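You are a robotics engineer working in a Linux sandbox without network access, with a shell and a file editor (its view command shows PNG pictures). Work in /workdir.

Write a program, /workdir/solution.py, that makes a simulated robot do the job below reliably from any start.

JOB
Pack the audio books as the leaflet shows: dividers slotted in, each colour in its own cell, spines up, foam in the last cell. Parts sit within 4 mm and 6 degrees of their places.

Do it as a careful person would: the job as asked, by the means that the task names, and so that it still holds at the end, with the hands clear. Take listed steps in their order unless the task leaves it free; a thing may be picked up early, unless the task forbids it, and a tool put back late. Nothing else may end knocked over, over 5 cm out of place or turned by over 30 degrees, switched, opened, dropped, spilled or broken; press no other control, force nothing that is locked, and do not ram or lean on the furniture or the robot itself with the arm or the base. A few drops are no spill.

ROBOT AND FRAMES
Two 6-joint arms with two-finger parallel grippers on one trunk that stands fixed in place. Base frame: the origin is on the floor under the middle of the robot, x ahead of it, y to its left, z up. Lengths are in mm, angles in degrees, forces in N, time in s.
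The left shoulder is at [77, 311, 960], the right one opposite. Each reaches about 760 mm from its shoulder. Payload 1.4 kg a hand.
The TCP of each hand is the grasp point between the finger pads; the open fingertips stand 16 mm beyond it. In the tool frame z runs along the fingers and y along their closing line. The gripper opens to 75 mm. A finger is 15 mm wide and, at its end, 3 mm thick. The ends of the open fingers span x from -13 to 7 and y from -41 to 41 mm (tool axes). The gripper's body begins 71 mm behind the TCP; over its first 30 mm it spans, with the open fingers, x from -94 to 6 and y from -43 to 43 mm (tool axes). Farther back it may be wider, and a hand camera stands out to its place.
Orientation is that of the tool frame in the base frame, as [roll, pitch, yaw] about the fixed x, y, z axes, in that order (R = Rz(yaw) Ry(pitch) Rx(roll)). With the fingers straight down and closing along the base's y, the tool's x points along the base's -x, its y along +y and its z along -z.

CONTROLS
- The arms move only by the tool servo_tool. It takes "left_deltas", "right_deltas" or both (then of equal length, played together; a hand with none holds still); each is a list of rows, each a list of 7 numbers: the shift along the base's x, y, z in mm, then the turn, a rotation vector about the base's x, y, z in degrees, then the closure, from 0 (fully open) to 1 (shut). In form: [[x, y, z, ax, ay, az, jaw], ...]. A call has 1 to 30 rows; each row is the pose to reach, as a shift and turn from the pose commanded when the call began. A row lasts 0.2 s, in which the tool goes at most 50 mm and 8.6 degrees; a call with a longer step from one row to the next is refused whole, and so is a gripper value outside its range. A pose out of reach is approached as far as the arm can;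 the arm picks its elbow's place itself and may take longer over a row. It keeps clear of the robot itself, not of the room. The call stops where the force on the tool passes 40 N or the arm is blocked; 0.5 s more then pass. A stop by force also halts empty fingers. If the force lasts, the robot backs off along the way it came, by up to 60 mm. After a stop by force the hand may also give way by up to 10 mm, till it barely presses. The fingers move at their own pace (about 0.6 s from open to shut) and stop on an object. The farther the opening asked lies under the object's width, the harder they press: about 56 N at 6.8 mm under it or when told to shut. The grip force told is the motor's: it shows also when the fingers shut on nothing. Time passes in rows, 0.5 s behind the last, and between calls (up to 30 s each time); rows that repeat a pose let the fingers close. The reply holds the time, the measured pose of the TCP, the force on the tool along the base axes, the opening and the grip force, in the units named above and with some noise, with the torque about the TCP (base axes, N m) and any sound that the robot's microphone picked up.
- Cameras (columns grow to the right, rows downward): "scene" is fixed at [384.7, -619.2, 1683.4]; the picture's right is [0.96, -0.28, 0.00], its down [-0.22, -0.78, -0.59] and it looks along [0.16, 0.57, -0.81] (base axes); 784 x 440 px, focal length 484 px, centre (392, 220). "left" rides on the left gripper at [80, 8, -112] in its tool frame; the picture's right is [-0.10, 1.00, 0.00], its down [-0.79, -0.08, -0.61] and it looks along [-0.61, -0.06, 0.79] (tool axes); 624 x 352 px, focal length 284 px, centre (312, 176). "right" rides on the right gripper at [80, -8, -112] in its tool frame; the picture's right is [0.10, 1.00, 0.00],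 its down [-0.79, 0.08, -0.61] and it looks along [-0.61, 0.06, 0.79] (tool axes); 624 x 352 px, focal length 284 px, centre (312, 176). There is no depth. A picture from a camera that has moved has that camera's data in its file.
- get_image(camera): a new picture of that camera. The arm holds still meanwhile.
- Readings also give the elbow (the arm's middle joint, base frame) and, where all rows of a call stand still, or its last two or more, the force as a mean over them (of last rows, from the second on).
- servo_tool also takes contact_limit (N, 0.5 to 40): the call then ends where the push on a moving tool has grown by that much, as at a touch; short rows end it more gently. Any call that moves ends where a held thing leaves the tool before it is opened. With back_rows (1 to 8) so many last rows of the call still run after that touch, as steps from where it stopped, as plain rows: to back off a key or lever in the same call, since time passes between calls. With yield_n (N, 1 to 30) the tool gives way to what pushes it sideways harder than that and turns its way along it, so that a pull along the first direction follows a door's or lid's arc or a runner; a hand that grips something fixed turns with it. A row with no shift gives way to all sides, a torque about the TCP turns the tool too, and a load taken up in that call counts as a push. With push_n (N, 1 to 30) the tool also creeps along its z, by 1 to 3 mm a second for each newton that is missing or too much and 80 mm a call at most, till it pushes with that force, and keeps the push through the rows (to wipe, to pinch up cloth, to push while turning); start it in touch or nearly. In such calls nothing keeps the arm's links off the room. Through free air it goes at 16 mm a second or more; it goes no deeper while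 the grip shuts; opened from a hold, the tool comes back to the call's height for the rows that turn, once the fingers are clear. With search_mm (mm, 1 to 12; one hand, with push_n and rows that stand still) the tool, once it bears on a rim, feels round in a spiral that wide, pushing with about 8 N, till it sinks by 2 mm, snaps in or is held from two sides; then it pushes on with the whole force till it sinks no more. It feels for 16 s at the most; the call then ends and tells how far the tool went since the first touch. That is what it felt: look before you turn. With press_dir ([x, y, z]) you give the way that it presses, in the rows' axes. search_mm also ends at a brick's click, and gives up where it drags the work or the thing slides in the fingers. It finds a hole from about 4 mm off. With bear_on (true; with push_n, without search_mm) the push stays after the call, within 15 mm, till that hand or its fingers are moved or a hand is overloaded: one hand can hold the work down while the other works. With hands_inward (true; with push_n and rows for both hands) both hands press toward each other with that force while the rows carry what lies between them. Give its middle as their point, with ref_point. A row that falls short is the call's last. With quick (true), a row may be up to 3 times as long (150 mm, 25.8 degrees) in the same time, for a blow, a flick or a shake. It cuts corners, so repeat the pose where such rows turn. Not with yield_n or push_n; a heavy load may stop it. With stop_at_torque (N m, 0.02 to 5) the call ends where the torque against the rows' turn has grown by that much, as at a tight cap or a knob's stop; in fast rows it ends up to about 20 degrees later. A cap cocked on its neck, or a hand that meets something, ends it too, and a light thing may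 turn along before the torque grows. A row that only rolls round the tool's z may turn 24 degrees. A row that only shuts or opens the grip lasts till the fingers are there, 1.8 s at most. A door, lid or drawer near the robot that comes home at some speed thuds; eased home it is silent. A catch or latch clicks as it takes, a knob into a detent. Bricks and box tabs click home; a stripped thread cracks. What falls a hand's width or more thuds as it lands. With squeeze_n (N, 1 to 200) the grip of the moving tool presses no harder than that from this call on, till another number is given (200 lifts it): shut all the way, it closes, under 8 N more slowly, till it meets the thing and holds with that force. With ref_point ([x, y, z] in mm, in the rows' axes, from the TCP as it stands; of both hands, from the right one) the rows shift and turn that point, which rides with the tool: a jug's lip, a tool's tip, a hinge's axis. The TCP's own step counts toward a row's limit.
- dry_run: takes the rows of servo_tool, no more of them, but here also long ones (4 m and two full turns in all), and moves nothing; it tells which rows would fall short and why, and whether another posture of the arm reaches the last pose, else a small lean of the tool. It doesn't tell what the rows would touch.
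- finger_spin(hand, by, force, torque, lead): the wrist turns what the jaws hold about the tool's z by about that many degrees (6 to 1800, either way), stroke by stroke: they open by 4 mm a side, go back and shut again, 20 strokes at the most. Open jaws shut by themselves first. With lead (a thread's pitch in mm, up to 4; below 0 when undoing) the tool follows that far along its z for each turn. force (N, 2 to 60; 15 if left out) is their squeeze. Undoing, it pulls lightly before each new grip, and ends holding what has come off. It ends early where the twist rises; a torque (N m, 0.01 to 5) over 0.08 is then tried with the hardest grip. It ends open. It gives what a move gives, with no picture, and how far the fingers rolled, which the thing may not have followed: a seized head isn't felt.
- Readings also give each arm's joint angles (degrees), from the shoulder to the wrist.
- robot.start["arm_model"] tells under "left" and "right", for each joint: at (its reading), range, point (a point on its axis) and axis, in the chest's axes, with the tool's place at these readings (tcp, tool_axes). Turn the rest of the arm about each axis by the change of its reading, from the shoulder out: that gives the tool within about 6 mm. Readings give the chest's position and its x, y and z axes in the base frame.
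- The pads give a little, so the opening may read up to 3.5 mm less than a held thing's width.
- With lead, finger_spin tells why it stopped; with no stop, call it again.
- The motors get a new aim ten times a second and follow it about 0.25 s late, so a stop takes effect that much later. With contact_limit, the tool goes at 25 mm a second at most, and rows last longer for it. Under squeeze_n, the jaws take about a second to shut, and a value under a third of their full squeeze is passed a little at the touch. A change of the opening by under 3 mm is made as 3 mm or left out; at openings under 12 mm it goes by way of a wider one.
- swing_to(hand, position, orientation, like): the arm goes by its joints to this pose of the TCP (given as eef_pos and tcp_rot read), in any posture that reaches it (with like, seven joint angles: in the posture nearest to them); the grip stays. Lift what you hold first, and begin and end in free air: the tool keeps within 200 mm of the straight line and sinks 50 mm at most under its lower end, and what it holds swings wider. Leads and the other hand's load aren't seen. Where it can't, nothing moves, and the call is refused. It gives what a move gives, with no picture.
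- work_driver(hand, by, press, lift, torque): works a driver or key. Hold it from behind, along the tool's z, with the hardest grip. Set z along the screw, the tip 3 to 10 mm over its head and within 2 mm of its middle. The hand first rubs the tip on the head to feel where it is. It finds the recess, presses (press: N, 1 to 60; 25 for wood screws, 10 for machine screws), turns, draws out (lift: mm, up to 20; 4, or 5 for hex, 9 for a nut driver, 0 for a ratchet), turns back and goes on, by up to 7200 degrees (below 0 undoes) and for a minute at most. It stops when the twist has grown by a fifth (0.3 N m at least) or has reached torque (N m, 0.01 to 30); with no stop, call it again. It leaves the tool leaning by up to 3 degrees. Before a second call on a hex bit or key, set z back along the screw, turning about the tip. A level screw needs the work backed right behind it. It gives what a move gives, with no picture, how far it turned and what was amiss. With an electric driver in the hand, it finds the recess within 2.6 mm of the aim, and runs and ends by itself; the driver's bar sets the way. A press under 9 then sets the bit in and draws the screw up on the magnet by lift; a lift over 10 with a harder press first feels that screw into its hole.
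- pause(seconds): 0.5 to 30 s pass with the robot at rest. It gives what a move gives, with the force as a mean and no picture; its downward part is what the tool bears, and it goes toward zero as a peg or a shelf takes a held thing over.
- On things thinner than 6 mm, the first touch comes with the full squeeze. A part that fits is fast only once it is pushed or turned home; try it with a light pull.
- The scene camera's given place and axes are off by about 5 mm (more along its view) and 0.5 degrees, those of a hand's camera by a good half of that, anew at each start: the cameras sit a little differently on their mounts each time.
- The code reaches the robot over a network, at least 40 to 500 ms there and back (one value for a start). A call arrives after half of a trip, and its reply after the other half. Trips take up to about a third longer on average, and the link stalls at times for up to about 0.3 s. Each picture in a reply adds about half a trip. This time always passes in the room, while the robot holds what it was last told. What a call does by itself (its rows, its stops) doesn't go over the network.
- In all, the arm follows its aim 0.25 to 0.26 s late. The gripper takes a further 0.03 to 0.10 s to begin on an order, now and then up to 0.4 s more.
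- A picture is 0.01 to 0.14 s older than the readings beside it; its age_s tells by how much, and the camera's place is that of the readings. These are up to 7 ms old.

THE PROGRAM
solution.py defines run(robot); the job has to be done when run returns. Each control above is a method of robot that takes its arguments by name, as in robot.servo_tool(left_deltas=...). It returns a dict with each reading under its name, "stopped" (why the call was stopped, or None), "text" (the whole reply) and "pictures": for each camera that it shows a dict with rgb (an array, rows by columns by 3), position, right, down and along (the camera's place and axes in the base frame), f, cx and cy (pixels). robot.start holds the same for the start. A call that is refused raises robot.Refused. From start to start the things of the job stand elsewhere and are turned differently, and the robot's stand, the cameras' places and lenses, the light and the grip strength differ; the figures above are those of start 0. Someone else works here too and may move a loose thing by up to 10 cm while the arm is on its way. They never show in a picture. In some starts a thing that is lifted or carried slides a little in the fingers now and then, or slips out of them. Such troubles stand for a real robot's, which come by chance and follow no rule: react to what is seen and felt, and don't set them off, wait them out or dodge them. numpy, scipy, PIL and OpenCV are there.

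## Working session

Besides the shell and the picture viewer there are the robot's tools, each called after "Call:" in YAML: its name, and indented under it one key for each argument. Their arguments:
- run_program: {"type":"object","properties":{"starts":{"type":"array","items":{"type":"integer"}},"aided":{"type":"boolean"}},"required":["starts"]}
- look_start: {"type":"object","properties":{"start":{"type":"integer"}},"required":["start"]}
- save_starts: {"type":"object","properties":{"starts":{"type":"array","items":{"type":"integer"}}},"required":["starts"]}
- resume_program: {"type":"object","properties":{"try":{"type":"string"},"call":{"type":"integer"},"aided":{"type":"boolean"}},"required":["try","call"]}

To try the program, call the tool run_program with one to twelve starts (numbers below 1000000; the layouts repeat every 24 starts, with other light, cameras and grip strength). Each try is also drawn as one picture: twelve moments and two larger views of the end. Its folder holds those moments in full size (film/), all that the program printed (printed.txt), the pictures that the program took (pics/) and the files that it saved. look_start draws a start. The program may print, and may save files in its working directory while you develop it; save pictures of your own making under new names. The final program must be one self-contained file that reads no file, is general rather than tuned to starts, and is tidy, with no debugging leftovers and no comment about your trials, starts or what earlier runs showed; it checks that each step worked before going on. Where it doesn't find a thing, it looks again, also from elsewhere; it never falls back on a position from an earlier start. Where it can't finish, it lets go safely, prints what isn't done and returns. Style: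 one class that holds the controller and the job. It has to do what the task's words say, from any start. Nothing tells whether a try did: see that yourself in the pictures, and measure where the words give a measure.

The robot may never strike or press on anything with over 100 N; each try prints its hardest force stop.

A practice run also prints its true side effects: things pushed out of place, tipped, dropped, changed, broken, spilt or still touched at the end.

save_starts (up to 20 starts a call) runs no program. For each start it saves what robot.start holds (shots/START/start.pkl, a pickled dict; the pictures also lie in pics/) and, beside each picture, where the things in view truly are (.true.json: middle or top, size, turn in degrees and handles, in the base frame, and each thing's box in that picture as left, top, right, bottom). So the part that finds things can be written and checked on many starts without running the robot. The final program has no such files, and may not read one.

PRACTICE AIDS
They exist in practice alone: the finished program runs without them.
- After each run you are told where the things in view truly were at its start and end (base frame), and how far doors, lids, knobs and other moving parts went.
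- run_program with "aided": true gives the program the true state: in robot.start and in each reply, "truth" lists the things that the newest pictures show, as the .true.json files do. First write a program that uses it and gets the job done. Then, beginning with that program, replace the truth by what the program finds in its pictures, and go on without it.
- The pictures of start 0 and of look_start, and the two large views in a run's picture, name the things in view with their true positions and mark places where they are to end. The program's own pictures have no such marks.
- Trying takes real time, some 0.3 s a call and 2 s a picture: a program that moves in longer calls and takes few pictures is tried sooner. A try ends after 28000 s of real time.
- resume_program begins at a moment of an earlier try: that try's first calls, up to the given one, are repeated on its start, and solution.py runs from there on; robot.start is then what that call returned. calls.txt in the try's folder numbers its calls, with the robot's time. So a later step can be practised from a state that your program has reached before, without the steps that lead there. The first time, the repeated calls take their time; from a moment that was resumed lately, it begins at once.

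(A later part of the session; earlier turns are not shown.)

```bash
cd /workdir && cat src/a_head.py
```

```text
"""Packs the audio book box as its leaflet shows.

The box is slid between the two racks, where both hands reach it. The comb and
the cross dividers are slotted in, the cassettes go into their cells by colour
and the foam block goes in last.

All things are modelled as sets of cuboids, whose edges are fitted to the
pictures. One Kalman filter holds the poses of the things together with the
errors of the arms and cameras. Lengths are in mm, angles in degrees.
"""
import itertools

import cv2
import numpy as np
from scipy.optimize import linear_sum_assignment
from scipy.spatial import ConvexHull
from scipy.spatial.transform import Rotation

TABLE = 740.0
BOX_HALF = (124.2, 90.3)
RIM, FLOOR, WALL, LINER, GROOVE, PITCH = 57.0, 9.0, 5.8, 4.2, 5.0, 41.0
RACK_HALF = (135.0, 125.0)
BOARD = 6.0
SIZES = {"cassette": (109.0, 17.0, 70.0), "foam": (108.0, 34.0, 68.0),
         "comb": (167.0, 3.0, 48.0), "cross": (235.0, 3.0, 48.0)}

# The leaflet's rows, from left to right as seen from the label.
BACK_ROW = ("red", "yellow", "blue", "white")
FRONT_ROW = ("green", "orange", "purple", "foam")
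SHADES = {"red": (170, 35, 35), "yellow": (205, 170, 30), "blue": (35, 75, 170),
          "white": (200, 200, 195), "green": (30, 120, 60), "orange": (215, 105, 30),
          "purple": (95, 45, 145)}
# Shade, brightness against the picture's light parts, and the leeway of both, where not as for a coloured cassette.
LOOKS = {"box": ((170, 125, 75), -0.6, 0.2, 0.8), "foam": ((50, 52, 57), -1.3, 0.16, 0.5),
         "comb": ((110, 108, 102), -0.5, 0.12, 0.6), "cross": ((110, 108, 102), -0.5, 0.12, 0.6),
         "white": (SHADES["white"], 0.1, 0.16, 0.5)}

DIVIDERS = ("comb", "cross")

# Where along a part the fingers take it, and the hand's tilt. More tilt reaches farther.
SPOTS = {"comb": ((-62, 8), (-62, 15), (-62, 25), (-62, 32)),
         "cross": ((-68, 8), (-68, 15), (-72, 22), (-78, 30), (-80, 38))}
SPOTS["cassette"] = SPOTS["foam"] = ((0, 5), (-5, 12), (-12, 18), (-20, 24), (-28, 29), (-34, 33),
                                     (-38, 38), (-40, 42))

OPENING = 75.0
MATCH = 0.38  # the share of a thing's edges that a picture has to show
BITE = 18.0  # how far the fingertips reach down a part
CRUISE = TABLE + 98  # the lowest point of a hand or its load on the way
CUBE = np.array(list(itertools.product((-1.0, 1.0), repeat=3)))
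STANDING = np.array([1, 1, 0.02, 0.005, 0.005, 0.3])  # how a thing on the table can shift


class Record:
    """A bundle of named values."""

    def __init__(self, **values):
        self.__dict__.update(values)


class Trouble(Exception):
    """A step that could not be done."""


class Postponed(Trouble):
    """A step that is not worth trying again before something else has been done."""


# ---------------------------------------------------------------- geometry

def pose(shift=(0, 0, 0), turn=(0, 0, 0)):
    """A 4x4 transform from a shift and a rotation vector."""
    matrix = np.eye(4)
    matrix[:3, :3] = cv2.Rodrigues(np.radians(np.asarray(turn, float)))[0]
    matrix[:3, 3] = shift
    return matrix


def poses(shifts, turns):
    matrices = np.tile(np.eye(4), (len(shifts), 1, 1))
    matrices[:, :3, :3], matrices[:, :3, 3] = turns.as_matrix(), shifts
    return matrices


def twist(matrix):
    """The shift and the rotation vector of a transform."""
    return np.r_[matrix[:3, 3], Rotation.from_matrix(matrix[:3, :3]).as_rotvec(degrees=True)]


def inverse(matrix):
    result = np.eye(4)
    result[:3, :3] = matrix[:3, :3].T
    result[:3, 3] = -result[:3, :3] @ matrix[:3, 3]
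    return result


def apply(matrix, points):
    return np.asarray(points, float) @ matrix[:3, :3].T + matrix[:3, 3]


def offset(start, end):
    """Shift and turn from one pose to another, both along the base axes."""
    step = end @ inverse(start)
    return np.r_[end[:3, 3] - start[:3, 3], twist(step)[3:]]


def moved(matrix, shift=(0, 0, 0), turn=(0, 0, 0)):
    """A pose shifted and turned about its own origin, along the base axes."""
    result = pose(turn=turn) @ matrix
    result[:3, 3] = matrix[:3, 3] + shift
    return result


def heading(matrix):
    return np.degrees(np.arctan2(matrix[1, 0], matrix[0, 0]))


def wrapped(angle, period=360.0):
    return (angle + period / 2) % period - period / 2


def hand_pose(position, azimuth=0.0, tilt=0.0):
    """Fingers down, then tilted towards the azimuth, in which the hand's camera looks."""
    return pose(position, (0, 0, azimuth)) @ pose(turn=(0, 180 - tilt, 0))


# ---------------------------------------------------------------- shapes
# A shape is an array of cuboids (lowest and highest corner). Its origin is the
# middle of its underside, x runs along it and z is up.

def block(x, y, z):
    return np.sort(np.array([x, y, z], float)).T


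def box_shape():
    length, width = BOX_HALF
    inner_x, inner_y, gap = length - WALL, width - WALL, GROOVE / 2
    stops = np.r_[LINER - inner_y, [k * PITCH + side * gap for k in (-1, 0, 1) for side in (-1, 1)],
                  inner_y - LINER].reshape(-1, 2)
    blocks = [block((-length, length), (-width, width), (0, FLOOR))]
    for side in (-1, 1):
        blocks.append(block((-length, length), (side * inner_y, side * width), (0, RIM)))
        blocks.append(block((side * inner_x, side * length), (-width, width), (0, RIM)))
        blocks += [block((end * gap, end * (inner_x - LINER)),
                         (side * (inner_y - LINER), side * inner_y), (FLOOR, RIM)) for end in (-1, 1)]
        blocks += [block((side * (inner_x - LINER), side * inner_x), span, (FLOOR, RIM))
                   for span in stops]
    return np.array(blocks)


def part_shape(kind):
    length, thickness, height = SIZES[kind]
    across = (-thickness / 2, thickness / 2)
    if kind not in ("comb", "cross"):
        return np.array([block((-length / 2, length / 2), across, (0, height))])
    slots = (-PITCH, 0, PITCH) if kind == "comb" else (0,)
    stops = np.r_[-length / 2, [slot + side * GROOVE / 2 for slot in slots for side in (-1, 1)],
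                  length / 2].reshape(-1, 2)
    back = (0, height / 2) if kind == "comb" else (height / 2, height)
    return np.array([block((-length / 2, length / 2), across, back)]
                    + [block(span, across, (0, height)) for span in stops])


def rack_slots(side):
    """Where the cassettes and the dividers stand on a rack; side is +1 for the left one."""
    cassettes = [(x, side * y) for y in (-100, -60, -20, 20) for x in (-66, 66)]
    del cassettes[1]
    return cassettes, [(0, side * 67), (0, side * 107)]


def rack_shape(side):
    blocks = [block((-RACK_HALF[0], RACK_HALF[0]), (-RACK_HALF[1], RACK_HALF[1]), (0, BOARD))]
    for slots, half, gap in zip(rack_slots(side), (50, 100), (9.5, 2.5)):
        blocks += [block((x - half, x + half), (y + k * gap, y + k * (gap + 3)), (BOARD, BOARD + 14))
                   for x, y in slots for k in (-1, 1)]
    return np.array(blocks)


def finger_drop(tilt):
    """How far the lowest corner of a fingertip is below the TCP at this tilt."""
    return 16 * np.cos(np.radians(tilt)) + 7 * np.sin(np.radians(tilt))


def top_grip(size, along, tilt, lean=0.0, bite=BITE, spare=19.0):
    """The hand's pose in a block's frame, and its opening, for a grip over the block's top.

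    A hand that leans to one side turns the block as it closes.
    """
    _, thickness, height = size
    half, cos, sin = thickness / 2, np.cos(np.radians(lean)), abs(np.sin(np.radians(lean)))
    tips = half * (cos - sin) - min(bite, height - 1)
    far, near = half * (cos + sin), (tips * sin - half) / cos
    middle = (along, np.sign(lean) * (far + near) / 2, tips + finger_drop(tilt))
    return (pose((0, 0, height - half), (lean, 0, 0)) @ hand_pose(middle, 0, tilt),
            min(far - near + spare, OPENING))


def rolled(kind, roll):
    """A part as a block that stands on one of its long sides: its frame in the part's, and its size."""
    length, thickness, height = SIZES[kind]
    size = (length, height, thickness) if roll % 180 else SIZES[kind]
    return pose((0, 0, height / 2), (roll, 0, 0)) @ pose((0, 0, -size[2] / 2)), size


def hand_hulls(opening):
    """Corner points of the two fingers, the gripper's body and the camera, in the tool frame."""
    finger = np.array([(7, 0, 16), (-13, 0, 16), (7, 3, 16), (-13, 3, 16), (7, 0, -71),
                       (-94, 0, -71), (-94, 25, -71), (7, 25, -60), (7, 25, -90)], float)
    return ([(finger + (0, opening / 2, 0)) * (1, side, 1) for side in (-1, 1)]
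            + [CUBE * (51, 46, 21) + (-44, 0, -89), CUBE * (50, 18, 16) + (50, 0, -116)])


def hand_points(opening):
    """Points all over the hand, in the tool frame."""
    return np.vstack([np.linspace(hull[a], hull[b], 9) for hull in hand_hulls(opening)
                      for a, b in itertools.combinations(range(len(hull)), 2)])


def gap_to_hand(points, opening):
    """About how far points, given in a hand's frame, stay from that hand."""
    planes = [ConvexHull(hull).equations for hull in hand_hulls(opening)]
    return min((points @ each[:, :3].T + each[:, 3]).max(1).min() for each in planes)


def corners(shape):
    low, high = shape[:, 0].min(0), shape[:, 1].max(0)
    return np.array(list(itertools.product(*zip(low, high))))


def footprint(shape):
    return corners(shape)[-1, :2]


def clearance(first, first_half, second, second_half):
    """The gap between rectangles given by (x, y, heading) and half sizes; below 0 they overlap."""
    first, second = np.asarray(first, float), np.asarray(second, float)
    between = (second[..., 0] - first[..., 0]) + 1j * (second[..., 1] - first[..., 1])
    turn = np.radians(second[..., 2] - first[..., 2])
    cos, sin, gaps = np.abs(np.cos(turn)), np.abs(np.sin(turn)), []
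    for place, own, other in ((first, first_half, second_half), (second, second_half, first_half)):
        local = between * np.exp(-1j * np.radians(place[..., 2]))
        gaps += [np.abs(local.real) - own[0] - cos * other[0] - sin * other[1],
                 np.abs(local.imag) - own[1] - sin * other[0] - cos * other[1]]
    return np.max(gaps, axis=0)


def edge_points(shape, spacing):
    """Points on the cuboids' edges, with direction, edge number and the two face normals."""
    rows = []
    for low, high in shape:
        for axis, ends in itertools.product(range(3), itertools.product((0, 1), repeat=2)):
            count = max(1, int((high[axis] - low[axis]) / spacing))
            points, normals = np.empty((count, 3)), np.zeros(3)
            points[:, axis] = low[axis] + (np.arange(count) + 0.5) / count * (high[axis] - low[axis])
            for other, end in zip(np.delete(np.arange(3), axis), ends):
                points[:, other] = (low, high)[end][other]
                normals[other] = 2 * end - 1
            rows.append(np.c_[points, np.tile(np.r_[np.eye(3)[axis], normals, len(rows)], (count, 1))])
    rows = np.vstack(rows)
    return Record(point=rows[:, :3], along=rows[:, 3:6], normals=rows[:, 6:9],
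                  edge=rows[:, 9].astype(int))


def face_points(size, spacing):
    """Points on the faces of a block around the origin, each with its share of the area along the normal."""
    counts, rows = np.ceil(size / spacing).astype(int), []
    for axis, side in itertools.product(range(3), (-1, 1)):
        lines = [(np.arange(count) + 0.5) / count - 0.5 for count in counts]
        lines[axis] = [side / 2]
        area = side * np.eye(3)[axis] * np.prod(np.delete(size / counts, axis))
        rows += [np.r_[size * point, area] for point in itertools.product(*lines)]
    return Record(point=np.array(rows)[:, :3], area=np.array(rows)[:, 3:])


def cast(origin, directions, solids):
    """Depth, solid and face axis that each ray meets first; solids are (pose, shape) pairs."""
    depth = np.full(len(directions), np.inf)
    solid, face = np.full((2, len(directions)), -1)
    for number, (matrix, shape) in enumerate(solids):
        start = apply(inverse(matrix), origin)
        local = directions @ matrix[:3, :3]
        slope = 1 / np.where(np.abs(local) < 1e-9, 1e-9, local)
        bounds = (corners(shape)[[0, -1], None] - start) * slope
        rays = np.flatnonzero(bounds.min(0).max(1) < bounds.max(0).min(1))
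        low, high = ((shape[:, k] - start) * slope[rays, None] for k in (0, 1))
        entry = np.minimum(low, high)
        near, far = entry.max(2), np.maximum(low, high).min(2)
        near = np.where((near < far) & (near > 0), near, np.inf)
        first = (np.arange(len(rays)), near.argmin(1))
        closer = near[first] < depth[rays]
        rays = rays[closer]
        depth[rays], solid[rays], face[rays] = near[first][closer], number, entry[first].argmax(1)[closer]
    return depth, solid, face


# ---------------------------------------------------------------- pictures

def camera_pose(picture):
    matrix = np.eye(4)
    axes = np.transpose([picture["right"], picture["down"], picture["along"]])
    matrix[:3, :3], matrix[:3, 3] = Rotation.from_matrix(axes).as_matrix(), picture["position"]
    return matrix


def prepared(view):
    """Adds to a view what the edge fits work on: log colours with the hue stressed, and edge maps."""
    log = np.log(view.rgb + 20)
    view.features = np.ascontiguousarray(2 * log - 1.4 * log.mean(2, keepdims=True))
    view.coarse, view.fine = edge_maps(view.features, view.hidden)
    return view


def hue(rgb):
    """Red over green and green over blue, as logarithms."""
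    return -np.diff(np.log(np.asarray(rgb, np.float32) + 12), axis=-1)


def project(view, points):
    """Pixels of points that are given in the camera's frame."""
    return view.focal * points[..., :2] / np.maximum(points[..., 2:], 1.0) + view.centre


def look_up(maps, pixels, layer=0):
    """Values of a stack of maps at the nearest pixels; zero outside the picture."""
    _, height, width = maps.shape
    column, row = np.rint(pixels[..., 0]).astype(np.int32), np.rint(pixels[..., 1]).astype(np.int32)
    inside = (column >= 0) & (column < width) & (row >= 0) & (row < height)
    return maps.take((layer * height + row) * width + column, mode="clip") * inside


def blurred(image, sigma):
    return cv2.GaussianBlur(image, (0, 0), sigma)


def edge_maps(features, hidden):
    """How much each pixel looks like an edge, for twelve directions, coarse and fine."""
    smooth = blurred(features, 0.8)
    gx, gy = cv2.Sobel(smooth, -1, 1, 0) / 8, cv2.Sobel(smooth, -1, 0, 1) / 8
    xx, xy, yy = (np.einsum("ijk,ijk->ij", a, b) for a, b in ((gx, gx), (gx, gy), (gy, gy)))
    power = [np.sqrt(np.abs(c * c * xx + 2 * c * s * xy + s * s * yy)) for c, s in
             ((np.float32(np.cos(a)), np.float32(np.sin(a))) for a in np.arange(12) * np.pi / 12)]
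    coarse, fine = [], []
    for k in range(12):
        edge = np.tanh(np.maximum(power[k] - 1.5 * power[k - 6], 0) / 0.06)
        clutter = 0.7 * blurred(edge, 6)
        coarse.append(1.6 * (blurred(edge, 2) - clutter) * ~hidden)
        fine.append((blurred(edge, 0.7) - clutter) * ~hidden)
    return np.array(coarse), np.array(fine)


def direction_layer(normals):
    return np.rint(np.arctan2(normals[:, 1], normals[:, 0]) * 12 / np.pi).astype(np.int32) % 12


def nearest_edges(features, pixels, normals, reach):
    """Distance along each normal to the likeliest edge, and how clear that edge is."""
    steps = np.arange(-2 * reach - 1, 2 * reach + 1.1, 0.5)
    tangents = normals @ [[0, -1], [1, 0]]
    profile = 0
    for slide in (-1.5, -0.5, 0.5, 1.5):
        grid = ((pixels + slide * tangents)[:, None] + steps[:, None] * normals[:, None])
        profile = profile + cv2.remap(features, grid.astype(np.float32), None, cv2.INTER_CUBIC,
                                      borderMode=cv2.BORDER_REPLICATE) / 4
    contrast = np.linalg.norm(profile[:, 4:] - profile[:, :-4], axis=2)
    before, peak, after = contrast[:, :-2], contrast[:, 1:-1], contrast[:, 2:]
    steps = steps[3:-3]
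    merit = ((peak >= before) & (peak > after)) * np.tanh(peak / 0.4) * np.exp(-0.5 * (steps / reach) ** 2)
    best = (np.arange(len(merit)), merit.argmax(1))
    before, peak, after, found = before[best], peak[best], after[best], merit[best] > 0
    shift = steps[best[1]] + 0.25 * (before - after) / np.minimum(before - 2 * peak + after, -1e-6)
    return np.where(found, shift, 0), found * np.tanh(peak / 0.2) ** 2
```

```bash
cd /workdir && cat src/b_core.py
```

```text
class Packer:
    """The controller and the job."""

    def __init__(self, robot):
        self.robot = robot
        self.random = np.random.default_rng(0)
        self.mean, self.covariance = np.zeros(0), np.zeros((0, 0))
        self.things, self.parts, self.racks = [], [], []
        self.box = self.foam = self.label_side = None
        self.certain = self.add_states(np.zeros(6))
        self.arms = [self.make_arm(name, side) for name, side in (("left", 1), ("right", -1))]
        self.scene = self.make_camera("scene", None, [6, 6, 8, 0.5, 0.5, 0.5])

    # ------------------------------------------------------------ the filter

    def add_states(self, spread):
        known = len(self.mean)
        self.mean = np.r_[self.mean, np.zeros(len(spread))]
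        self.covariance = np.pad(self.covariance, (0, len(spread)))
        self.covariance[known:, known:] = np.diag(np.square(spread))
        return np.arange(known, len(self.mean))

    def add_thing(self, kind, shape, parent, place, spread):
        thing = Record(kind=kind, name=kind, shape=shape, parent=parent, place=place, match=0.0, lost=False,
                       states=self.add_states(spread))
        self.things.append(thing)
        return thing

    def frame(self, thing, mean=None):
        """The true pose of a thing, camera or hand in the base frame."""
        mean = self.mean if mean is None else mean
        if thing is None:
            return np.eye(4)
        error = mean[thing.states]
        if thing.kind == "arm":
            return self.true_pose(thing, thing.angles, thing.reading, error)
        return self.frame(thing.parent, mean) @ thing.place @ pose(error[:3], error[3:])

    def sensitivity(self, thing, known):
        """How a frame moves, along its own axes, with each state; known is a cache."""
        if thing is None:
            return np.zeros((6, len(self.mean)))
        if id(thing) not in known:
            back = inverse(self.frame(thing))
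            rows = self.carried(back @ self.frame(thing.parent), self.sensitivity(thing.parent, known))
            if thing.kind == "arm":
                for state in thing.states:
                    mean = self.mean.copy()
                    mean[state] += 0.1
                    rows[:, state] = twist(back @ self.frame(thing, mean)) / 0.1
            else:
                rows[:, thing.states] = np.eye(6)
            known[id(thing)] = rows
        return known[id(thing)]

    @staticmethod
    def carried(matrix, rows):
        """Small motions of a frame, seen in another frame in which the first has this pose."""
        turn = matrix[:3, :3] @ rows[3:]
        return np.vstack([matrix[:3, :3] @ rows[:3] + np.cross(matrix[:3, 3], np.radians(turn).T).T, turn])

    def relative(self, thing, base, mean=None):
        return inverse(self.frame(base, mean)) @ self.frame(thing, mean)

    def relative_sensitivity(self, thing, base, known):
        return (self.sensitivity(thing, known)
                - self.carried(self.relative(base, thing), self.sensitivity(base, known)))

    def attach(self, thing, parent):
        """From now on the thing rides with this parent."""
        change = np.eye(len(self.mean))
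        change[thing.states] = self.relative_sensitivity(thing, parent, {})
        self.covariance = change @ self.covariance @ change.T
        thing.place, thing.parent = self.relative(thing, parent), parent
        self.mean[thing.states] = 0

    def reframe(self, thing, change):
        """Describes a symmetrical thing in another of its frames."""
        error, rates = self.mean[thing.states], self.carried(inverse(change), np.eye(6))
        thing.place = thing.place @ pose(error[:3], error[3:]) @ change
        self.mean[thing.states] = 0
        self.covariance[thing.states] = rates @ self.covariance[thing.states]
        self.covariance[:, thing.states] = self.covariance[:, thing.states] @ rates.T

    def loosen(self, thing, spread, pivot=(0, 0, 0)):
        """Allows for an unseen shift of a thing and a turn about this point of it."""
        noise = self.carried(pose(pivot), np.diag(np.asarray(spread, float)))
        self.covariance[np.ix_(thing.states[-6:], thing.states[-6:])] += noise @ noise.T

    def reset(self, thing, parent, place, spread, axes=slice(None)):
        """Gives a thing a new place and forgets what was known about these axes of it."""
        thing.parent, thing.place, thing.lost = parent, place, False
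        self.mean[thing.states] = 0
        self.covariance[thing.states[axes]] = 0
        self.covariance[:, thing.states[axes]] = 0
        self.loosen(thing, spread)

    def lose(self, thing):
        """Notes that a thing isn't where it was thought to be."""
        self.reset(thing, None, self.frame(thing), np.zeros(6))
        thing.lost = True

    def known(self):
        return [thing for thing in self.things if not thing.lost and not (thing.parent and thing.parent.lost)]

    def standing(self):
        return [thing for thing in self.known() if thing.parent not in self.arms]

    def family(self, parent):
        return [parent] + [part for part in self.parts if part.parent is parent]

    def load(self, arm):
        return next((thing for thing in self.things if thing.parent is arm), None)

    def ground(self, thing):
        """A thing's x, y and heading."""
        matrix = self.frame(thing)
        return np.array([*matrix[:2, 3], heading(matrix)])

    # ------------------------------------------------------------ the arms

    # Spread of an arm's errors: joint zeros, joint gains, sag under gravity, shift and
    # lean of its base, and a remainder at the hand that changes with the posture.
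    ARM_SPREAD = np.r_[[1, 1, 1, 3, 3, 3], [0.25] * 6, [0.4] * 3, [8, 8, 8, 0.3, 0.3],
                       [0.9] * 3, [0.18] * 3]

    def make_arm(self, name, side):
        start = self.robot.start
        model = start["arm_model"][name]
        chest = np.eye(4)
        chest[:3, :3], chest[:3, 3] = np.transpose(start["chest axes"]), start["chest position"]
        home = np.eye(4)
        home[:3, :3], home[:3, 3] = np.transpose(model["tool_axes"]), model["tcp"]
        limits = np.array(model["range"])
        joints = np.flatnonzero(limits[:, 1] > limits[:, 0])
        axes = np.array(model["axis"])[joints] @ chest[:3, :3].T
        arm = Record(kind="arm", name=name, side=side, parent=None, lost=False, joints=joints,
                     limits=limits[joints], zero=np.array(model["at"])[joints], home=chest @ home,
                     pivots=apply(chest, np.array(model["point"])[joints]),
                     axes=axes / np.linalg.norm(axes, axis=1)[:, None],
                     states=self.add_states(self.ARM_SPREAD), trim=np.zeros(6), held=0.0)
        self.take_reading(arm, start)
        arm.command, arm.opening, arm.seen_at = arm.reading, arm.width, arm.angles
        arm.camera = self.make_camera(name, arm, [2.5, 2.5, 2.5, 0.3, 0.3, 0.3])
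        return arm

    @staticmethod
    def take_reading(arm, reply):
        arm.reading = np.eye(4)
        arm.reading[:3, :3] = Rotation.from_euler("xyz", reply[arm.name + "_tcp_rot"], degrees=True).as_matrix()
        arm.reading[:3, 3] = reply[arm.name + "_eef_pos"]
        arm.angles = np.array(reply[arm.name + "_joint angles"])[arm.joints]
        arm.width = reply[arm.name + "_gripper_width"]

    @staticmethod
    def chain(arm, angles):
        """The hand's nominal pose and the joints' pivots and axes at these angles."""
        matrix, pivots, axes = np.eye(4), np.empty((6, 3)), np.empty((6, 3))
        for k, angle in enumerate(angles - arm.zero):
            pivots[k], axes[k] = apply(matrix, arm.pivots[k]), matrix[:3, :3] @ arm.axes[k]
            step = pose(turn=arm.axes[k] * angle)
            step[:3, 3] = arm.pivots[k] - step[:3, :3] @ arm.pivots[k]
            matrix = matrix @ step
        return matrix @ arm.home, pivots, axes

    def jacobian(self, arm, angles):
        """The hand's shift and turn for a degree of each joint."""
        hand, pivots, axes = self.chain(arm, angles)
        return np.vstack([np.radians(np.cross(axes, hand[:3, 3] - pivots).T), axes.T])

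    def true_pose(self, arm, angles, reading, error):
        nominal, pivots, axes = self.chain(arm, angles)
        levers = apply(nominal, (-30, 0, -100)) - pivots[1:4]
        bend = error[:6] + error[6:12] * (angles - arm.zero) / 60
        bend[1:4] += error[12:15] * np.cross(axes[1:4], levers)[:, 2] / (400, 300, 100)
        base = pose(arm.pivots[0] + error[15:18], (*error[18:20], 0)) @ pose(-arm.pivots[0])
        return (base @ self.chain(arm, angles + bend)[0] @ inverse(nominal) @ reading
                @ pose(error[20:23], error[23:]))

    def solve(self, arm, goal):
        """Joint angles for a nominal pose, and by how much they miss it."""
        angles, weights = np.array([0, 35, 85, 40, 90, 0.0]), np.array([1, 1, 1, 3, 3, 3])
        for _ in range(25):
            miss = offset(self.chain(arm, angles)[0], goal) * weights
            if np.linalg.norm(miss) < 0.1:
                break
            rates = self.jacobian(arm, angles) * weights[:, None]
            step = np.linalg.solve(rates.T @ rates + 0.01 * np.eye(6), rates.T @ miss)
            step *= min(1, 35 / np.abs(step).max())
            angles = np.clip(angles + step, *arm.limits.T)
        return angles, np.linalg.norm(miss)

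    def as_read(self, arm, goal):
        """What the readings will tell when the hand truly has this pose."""
        reading = arm.reading @ inverse(self.frame(arm)) @ goal
        for _ in range(2):
            truly = self.true_pose(arm, self.solve(arm, reading)[0], reading, self.mean[arm.states])
            reading = reading @ inverse(truly) @ goal
        return reading

    def slack(self, arm, goal):
        """The degrees that the tightest joint has to spare at this true pose; below 0 it is out of reach."""
        angles, miss = self.solve(arm, arm.reading @ inverse(self.frame(arm)) @ goal)
        return min(np.abs(arm.limits - angles[:, None]).min(), max(angles[2] - 16, 0) / 2) - miss

    def reaches(self, arm, goal):
        return self.slack(arm, goal) > 6

    # ------------------------------------------------------------ seeing

    def make_camera(self, name, arm, spread):
        place = camera_pose(self.robot.start["pictures"][name])
        if arm is not None:
            place = inverse(arm.reading) @ place
        return Record(kind="camera", name=name, parent=arm, place=place, states=self.add_states(spread))

    def snap(self, camera):
        """Takes a picture and prepares it for fitting."""
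        picture = self.robot.get_image(camera=camera.name)["pictures"][camera.name]
        if camera.parent is not None:
            self.renew_remainder(camera.parent, picture)
        view = Record(camera=camera, rgb=np.array(picture["rgb"], np.float32), focal=picture["f"],
                      centre=np.array([picture["cx"], picture["cy"]]) - 0.5)
        view.hidden = np.any([self.arm_mask(view, arm, self.frame(arm), arm.angles)
                              for arm in self.arms], axis=0)
        return prepared(view)

    def renew_remainder(self, arm, picture):
        """The farther the arm has moved since its last picture, the less its remainder holds."""
        arm.reading = camera_pose(picture) @ inverse(arm.camera.place)
        kept = 0.98 * np.exp(-0.5 * np.sum((arm.angles - arm.seen_at) ** 2) / 30 ** 2)
        states, arm.seen_at = arm.states[-6:], arm.angles
        self.mean[states] *= kept
        self.covariance[states] *= kept
        self.covariance[:, states] *= kept
        self.covariance[states, states] += (1 - kept ** 2) * self.ARM_SPREAD[-6:] ** 2

    def arm_mask(self, view, arm, hand, angles):
        """The pixels that an arm may hide."""
        mask = np.zeros(view.rgb.shape[:2], np.uint8)
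        hulls = hand_hulls(arm.width)
        if arm is view.camera.parent:
            del hulls[3:]
        else:
            links = np.vstack([apply(inverse(hand), self.chain(arm, angles)[1][1:5]), (-44, 0, -130)])
            hulls += [36 * CUBE + point for a, b in zip(links, links[1:]) for point in np.linspace(a, b, 7)]
        to_camera = inverse(self.frame(view.camera)) @ hand
        for hull in hulls:
            points = apply(to_camera, hull)
            if points[:, 2].min() > 10:
                cv2.fillConvexPoly(mask, cv2.convexHull(project(view, points).astype(np.int32)), 1)
        return cv2.dilate(mask, np.ones((11, 11), np.uint8)) > 0

    def visible_edges(self, view, things, mean, alone=False):
        """Points on those edges of the things that the camera should see."""
        solids = {thing: (self.relative(thing, view.camera, mean), thing.shape)
                  for thing in things + ([] if alone else self.known())}
        columns = []
        for index, thing in enumerate(things):
            matrix = solids[thing][0]
            spacing = np.clip(4 * np.linalg.norm(matrix[:3, 3]) / view.focal, 2, 8)
            edges = edge_points(thing.shape, spacing)
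            facing = ((apply(inverse(matrix), (0, 0, 0)) - edges.point) * edges.normals > 0).any(1)
            rough = (edges.point[:, 2] < 0.5) & (thing.parent is None)
            columns.append(np.c_[edges.point, edges.along, apply(matrix, edges.point),
                                 edges.along @ matrix[:3, :3].T, edges.edge + 1000 * index, rough][facing])
        rows = np.vstack(columns)
        pixels = project(view, rows[:, 6:9])
        tangents = project(view, rows[:, 6:9] + 0.1 * rows[:, 9:12]) - pixels
        lengths = np.linalg.norm(tangents, axis=1)
        keep = ((rows[:, 8] > 25) & (lengths * rows[:, 8] > 0.025 * view.focal)
                & (pixels > 3).all(1) & (pixels < np.array(view.hidden.shape[::-1]) - 4).all(1))
        if not alone:
            keep &= ~look_up(view.hidden[None], pixels)
        rows, pixels, normals = rows[keep], pixels[keep], tangents[keep] / lengths[keep, None] @ [[0, 1], [-1, 0]]
        hits = [cast(np.zeros(3), np.c_[(pixels + k * normals - view.centre) / view.focal, np.ones(len(rows))],
                     list(solids.values())) for k in (-0.02, 0.02)]
        on = [(np.abs(depth - rows[:, 8]) < 0.5) & (solid == rows[:, 12] // 1000) for depth, solid, _ in hits]
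        keep = ((on[0] | on[1]) & (np.minimum(hits[0][0], hits[1][0]) > rows[:, 8] - 0.5)
                & ~(on[0] & on[1] & (hits[0][2] == hits[1][2])))
        rows, crease = rows[keep], (on[0] & on[1])[keep]
        _, edge, counts = np.unique(rows[:, 12], return_inverse=True, return_counts=True)
        return Record(point=rows[:, :3], along=rows[:, 3:6], owner=(rows[:, 12] // 1000).astype(int),
                      count=counts[edge], rough=rows[:, 13] > 0, crease=crease,
                      weight=np.where(crease, 0.4, 0.7) / np.sqrt(counts[edge] + 4))

    def edge_geometry(self, view, things, edges, mean):
        """Pixels and normals of edge points, and how they move with their thing."""
        matrices = np.array([self.relative(thing, view.camera, mean) for thing in things])[edges.owner]
        turns = matrices[:, :3, :3]
        points = np.einsum("nij,nj->ni", turns, edges.point) + matrices[:, :3, 3]
        depth = np.maximum(points[:, 2], 10)[:, None, None]
        rates = view.focal / depth * (turns[:, :2] - points[:, :2, None] / depth * turns[:, 2:])
        tangents = np.einsum("nij,nj->ni", rates, edges.along)
        normals = tangents / np.linalg.norm(tangents, axis=1)[:, None] @ [[0, 1], [-1, 0]]
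        rates = np.concatenate([rates, np.radians(np.cross(edges.point[:, None], rates))], axis=2)
        return project(view, points), normals, rates, view.focal / depth[:, 0, 0]

    def fit(self, view, things, least=MATCH):
        """Fits the things' edges to a picture and learns from it if enough of them match.

        Returns the share that matches; it is not a number if the things are out of sight.
        """
        for thing in things:
            thing.match = np.nan
        edges = self.visible_edges(view, things, self.mean)
        if len(edges.point) < 20:
            return np.nan
        values, vectors = np.linalg.eigh(self.covariance)
        root, known = vectors * np.sqrt(np.maximum(values, 0)), {}
        motions = np.vstack([self.relative_sensitivity(thing, view.camera, known) for thing in things]) @ root
        basis = np.linalg.svd(motions, full_matrices=False)[2].T
        problem = Record(view=view, things=things, root=root @ basis,
                         motions=(motions @ basis).reshape(len(things), 6, -1))
        results = [self.refine(problem, guess) for guess in self.guesses(problem, edges)]
        result = max(results, key=lambda result: result.score)
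        if result.match >= least:
            shrink = np.eye(len(result.guess)) - np.linalg.inv(result.information)
            self.mean = self.mean + problem.root @ result.guess
            self.covariance = self.covariance - problem.root @ shrink @ problem.root.T
        for thing, match in zip(things, result.matches):
            thing.match = match
        return result.match

    def fit_loosely(self, view, things, doubts):
        """Fits with more room for some things, given as the arguments of loosen. The room goes if it fails."""
        covariance = self.covariance.copy()
        for doubt in doubts:
            self.loosen(*doubt)
        match = self.fit(view, things, MATCH + 0.04)
        if not match >= MATCH + 0.04:
            self.covariance = covariance
        return match

    def measure(self, view, things):
        """Fits standing things. If they don't match, the arm or the box may be farther off than thought."""
        match = self.fit(view, things)
        if match < MATCH:
            doubts = [(self.box, STANDING * 6)]
            if view.camera.parent:
                doubts.append((view.camera.parent, (4, 4, 4, 1.2, 1.2, 1.2)))
            self.fit_loosely(view, self.standing(), doubts)
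            match = self.fit(view, things, least=np.inf)
        return match

    def guesses(self, problem, edges):
        """The few best starting points for a fit, out of many drawn from what is known so far."""
        view = problem.view
        pixels, normals, rates, _ = self.edge_geometry(view, problem.things, edges, self.mean)
        chosen = self.random.permutation(len(pixels))[:350]
        rates = rates[chosen] @ problem.motions[edges.owner[chosen]]
        pixels, normals = pixels[chosen].astype(np.float32), normals[chosen]
        weights = (edges.weight[chosen] * len(edges.weight) / len(chosen)).astype(np.float32)
        across = np.einsum("ni,nij->nj", normals, rates) / np.sqrt(len(chosen))
        _, spread, axes = np.linalg.svd(across, full_matrices=False)
        used = np.clip(np.sum(spread > 0.3), 1, 8)
        spread, axes, layers = spread[:used], axes[:used], direction_layer(normals)
        rates = (rates @ axes.T).reshape(-1, used).T.astype(np.float32)

        def score(maps, draws):
            shifted = (pixels + (part.astype(np.float32) @ rates).reshape(len(part), -1, 2)
                       for part in np.array_split(draws, len(draws) // 500 + 1))
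            return (np.concatenate([look_up(maps, part, layers) @ weights for part in shifted])
                    - 0.3 * np.sum(draws ** 2, axis=1))

        count = int(np.clip(30 * np.prod(1 + spread / 1.5), 300, 16000))
        draws = np.vstack([np.zeros(used), 1.3 * self.random.normal(size=(count, used))])
        draws = draws[np.argsort(-score(view.coarse, draws))[:40 if count > 2000 else 12]]
        for maps, step in zip([view.coarse] * 4 + [view.fine] * 5, (2, 1.5, 1.5, 1, 1, 1, 0.7, 0.5, 0.4)):
            noise = self.random.normal(size=(len(draws), 24, used)) * np.minimum(0.7 * step / spread, 0.5)
            noise[:, 0] = 0
            trials = draws[:, None] + noise
            scores = score(maps, trials.reshape(-1, used)).reshape(len(draws), -1)
            draws = trials[np.arange(len(draws)), scores.argmax(1)]
        best = []
        for draw in draws[np.argsort(-scores.max(1))]:
            if all(np.linalg.norm((draw - other) * spread) > 1.5 for other in best):
                best.append(draw)
        return [draw @ axes for draw in best[:3]]

    def refine(self, problem, guess):
        """Robust least squares on the distances between the model's edges and the picture's."""
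        view, things = problem.view, problem.things
        for round_, reach in enumerate((2.5, 2.0, 1.5, 1.2)):
            mean = self.mean + problem.root @ guess
            if round_ == 0:
                edges = self.visible_edges(view, things, mean)
                if len(edges.point) < 20:
                    return Record(score=-np.inf, match=0.0, matches=[0.0] * len(things))
            pixels, normals, rates, scale = self.edge_geometry(view, things, edges, mean)
            gaps, clarity = nearest_edges(view.features, pixels, normals, reach)
            rates = np.einsum("ni,nij->nj", np.einsum("ni,nij->nj", normals, rates), problem.motions[edges.owner])
            bias = (0.15 if view.camera.parent else 0.5) ** 2 + (np.where(edges.rough, 1.5, 0.15) * scale) ** 2
            trust = clarity / (0.3 ** 2 + 0.5 * edges.count * bias)
            step = np.zeros_like(guess)
            for _ in range(4):
                weights = trust / (1 + ((gaps - rates @ step) / (0.6 * reach)) ** 2) ** 2
                information = rates.T @ (rates * weights[:, None]) + np.eye(len(guess))
                step = np.linalg.solve(information, rates.T @ (weights * gaps) - guess)
            guess, gaps = guess + step, gaps - rates @ step
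        agreement = clarity * np.exp(-0.5 * (gaps / 0.6) ** 2)
        counted = edges.weight * ~edges.rough
        sums, totals = (np.bincount(edges.owner, terms, len(things)) for terms in (agreement * counted, counted))
        return Record(guess=guess, information=information,
                      score=sums.sum() - 0.3 * guess @ guess, match=sums.sum() / max(totals.sum(), 1e-6),
                      matches=np.where(totals > 1, sums / np.maximum(totals, 1), np.nan))

    def sweep(self, view, thing, xs, ys, yaws, tint=None):
        """Scores of a thing standing at each of a grid of places: by edges, and by its colour."""
        grid = np.array([(x, y, 0) for x in xs for y in ys], float)
        middle, scores = grid.mean(0), []
        to_camera = inverse(self.frame(view.camera))
        shifts = ((grid - middle) @ to_camera[:3, :3].T).astype(np.float32)[:, None]
        low, high = corners(thing.shape)[[0, -1]]
        inside = low + (high - low) * self.random.uniform(0.05, 0.95, (60, 3))
        kept = thing.parent, thing.place
        for yaw in yaws:
            thing.parent, thing.place = None, pose(middle + (0, 0, TABLE), (0, 0, yaw))
            edges = self.visible_edges(view, [thing], self.mean, alone=True)
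            normals = self.edge_geometry(view, [thing], edges, self.mean)[1]
            chosen = self.random.permutation(len(normals))[:160]
            matrix = self.relative(thing, view.camera)
            pixels = project(view, apply(matrix, edges.point[chosen]).astype(np.float32) + shifts)
            weights = np.where(edges.crease[chosen], 0.5, 1)
            score = look_up(view.coarse, pixels, direction_layer(normals[chosen])) @ weights / weights.sum()
            if tint is not None:
                score += look_up(tint[None], project(view, apply(matrix, inside) + shifts)).mean(1)
            scores.append(score)
        thing.parent, thing.place = kept
        places = [(*point[:2], yaw) for yaw in yaws for point in grid]
        return np.array(places), np.concatenate(scores)
```

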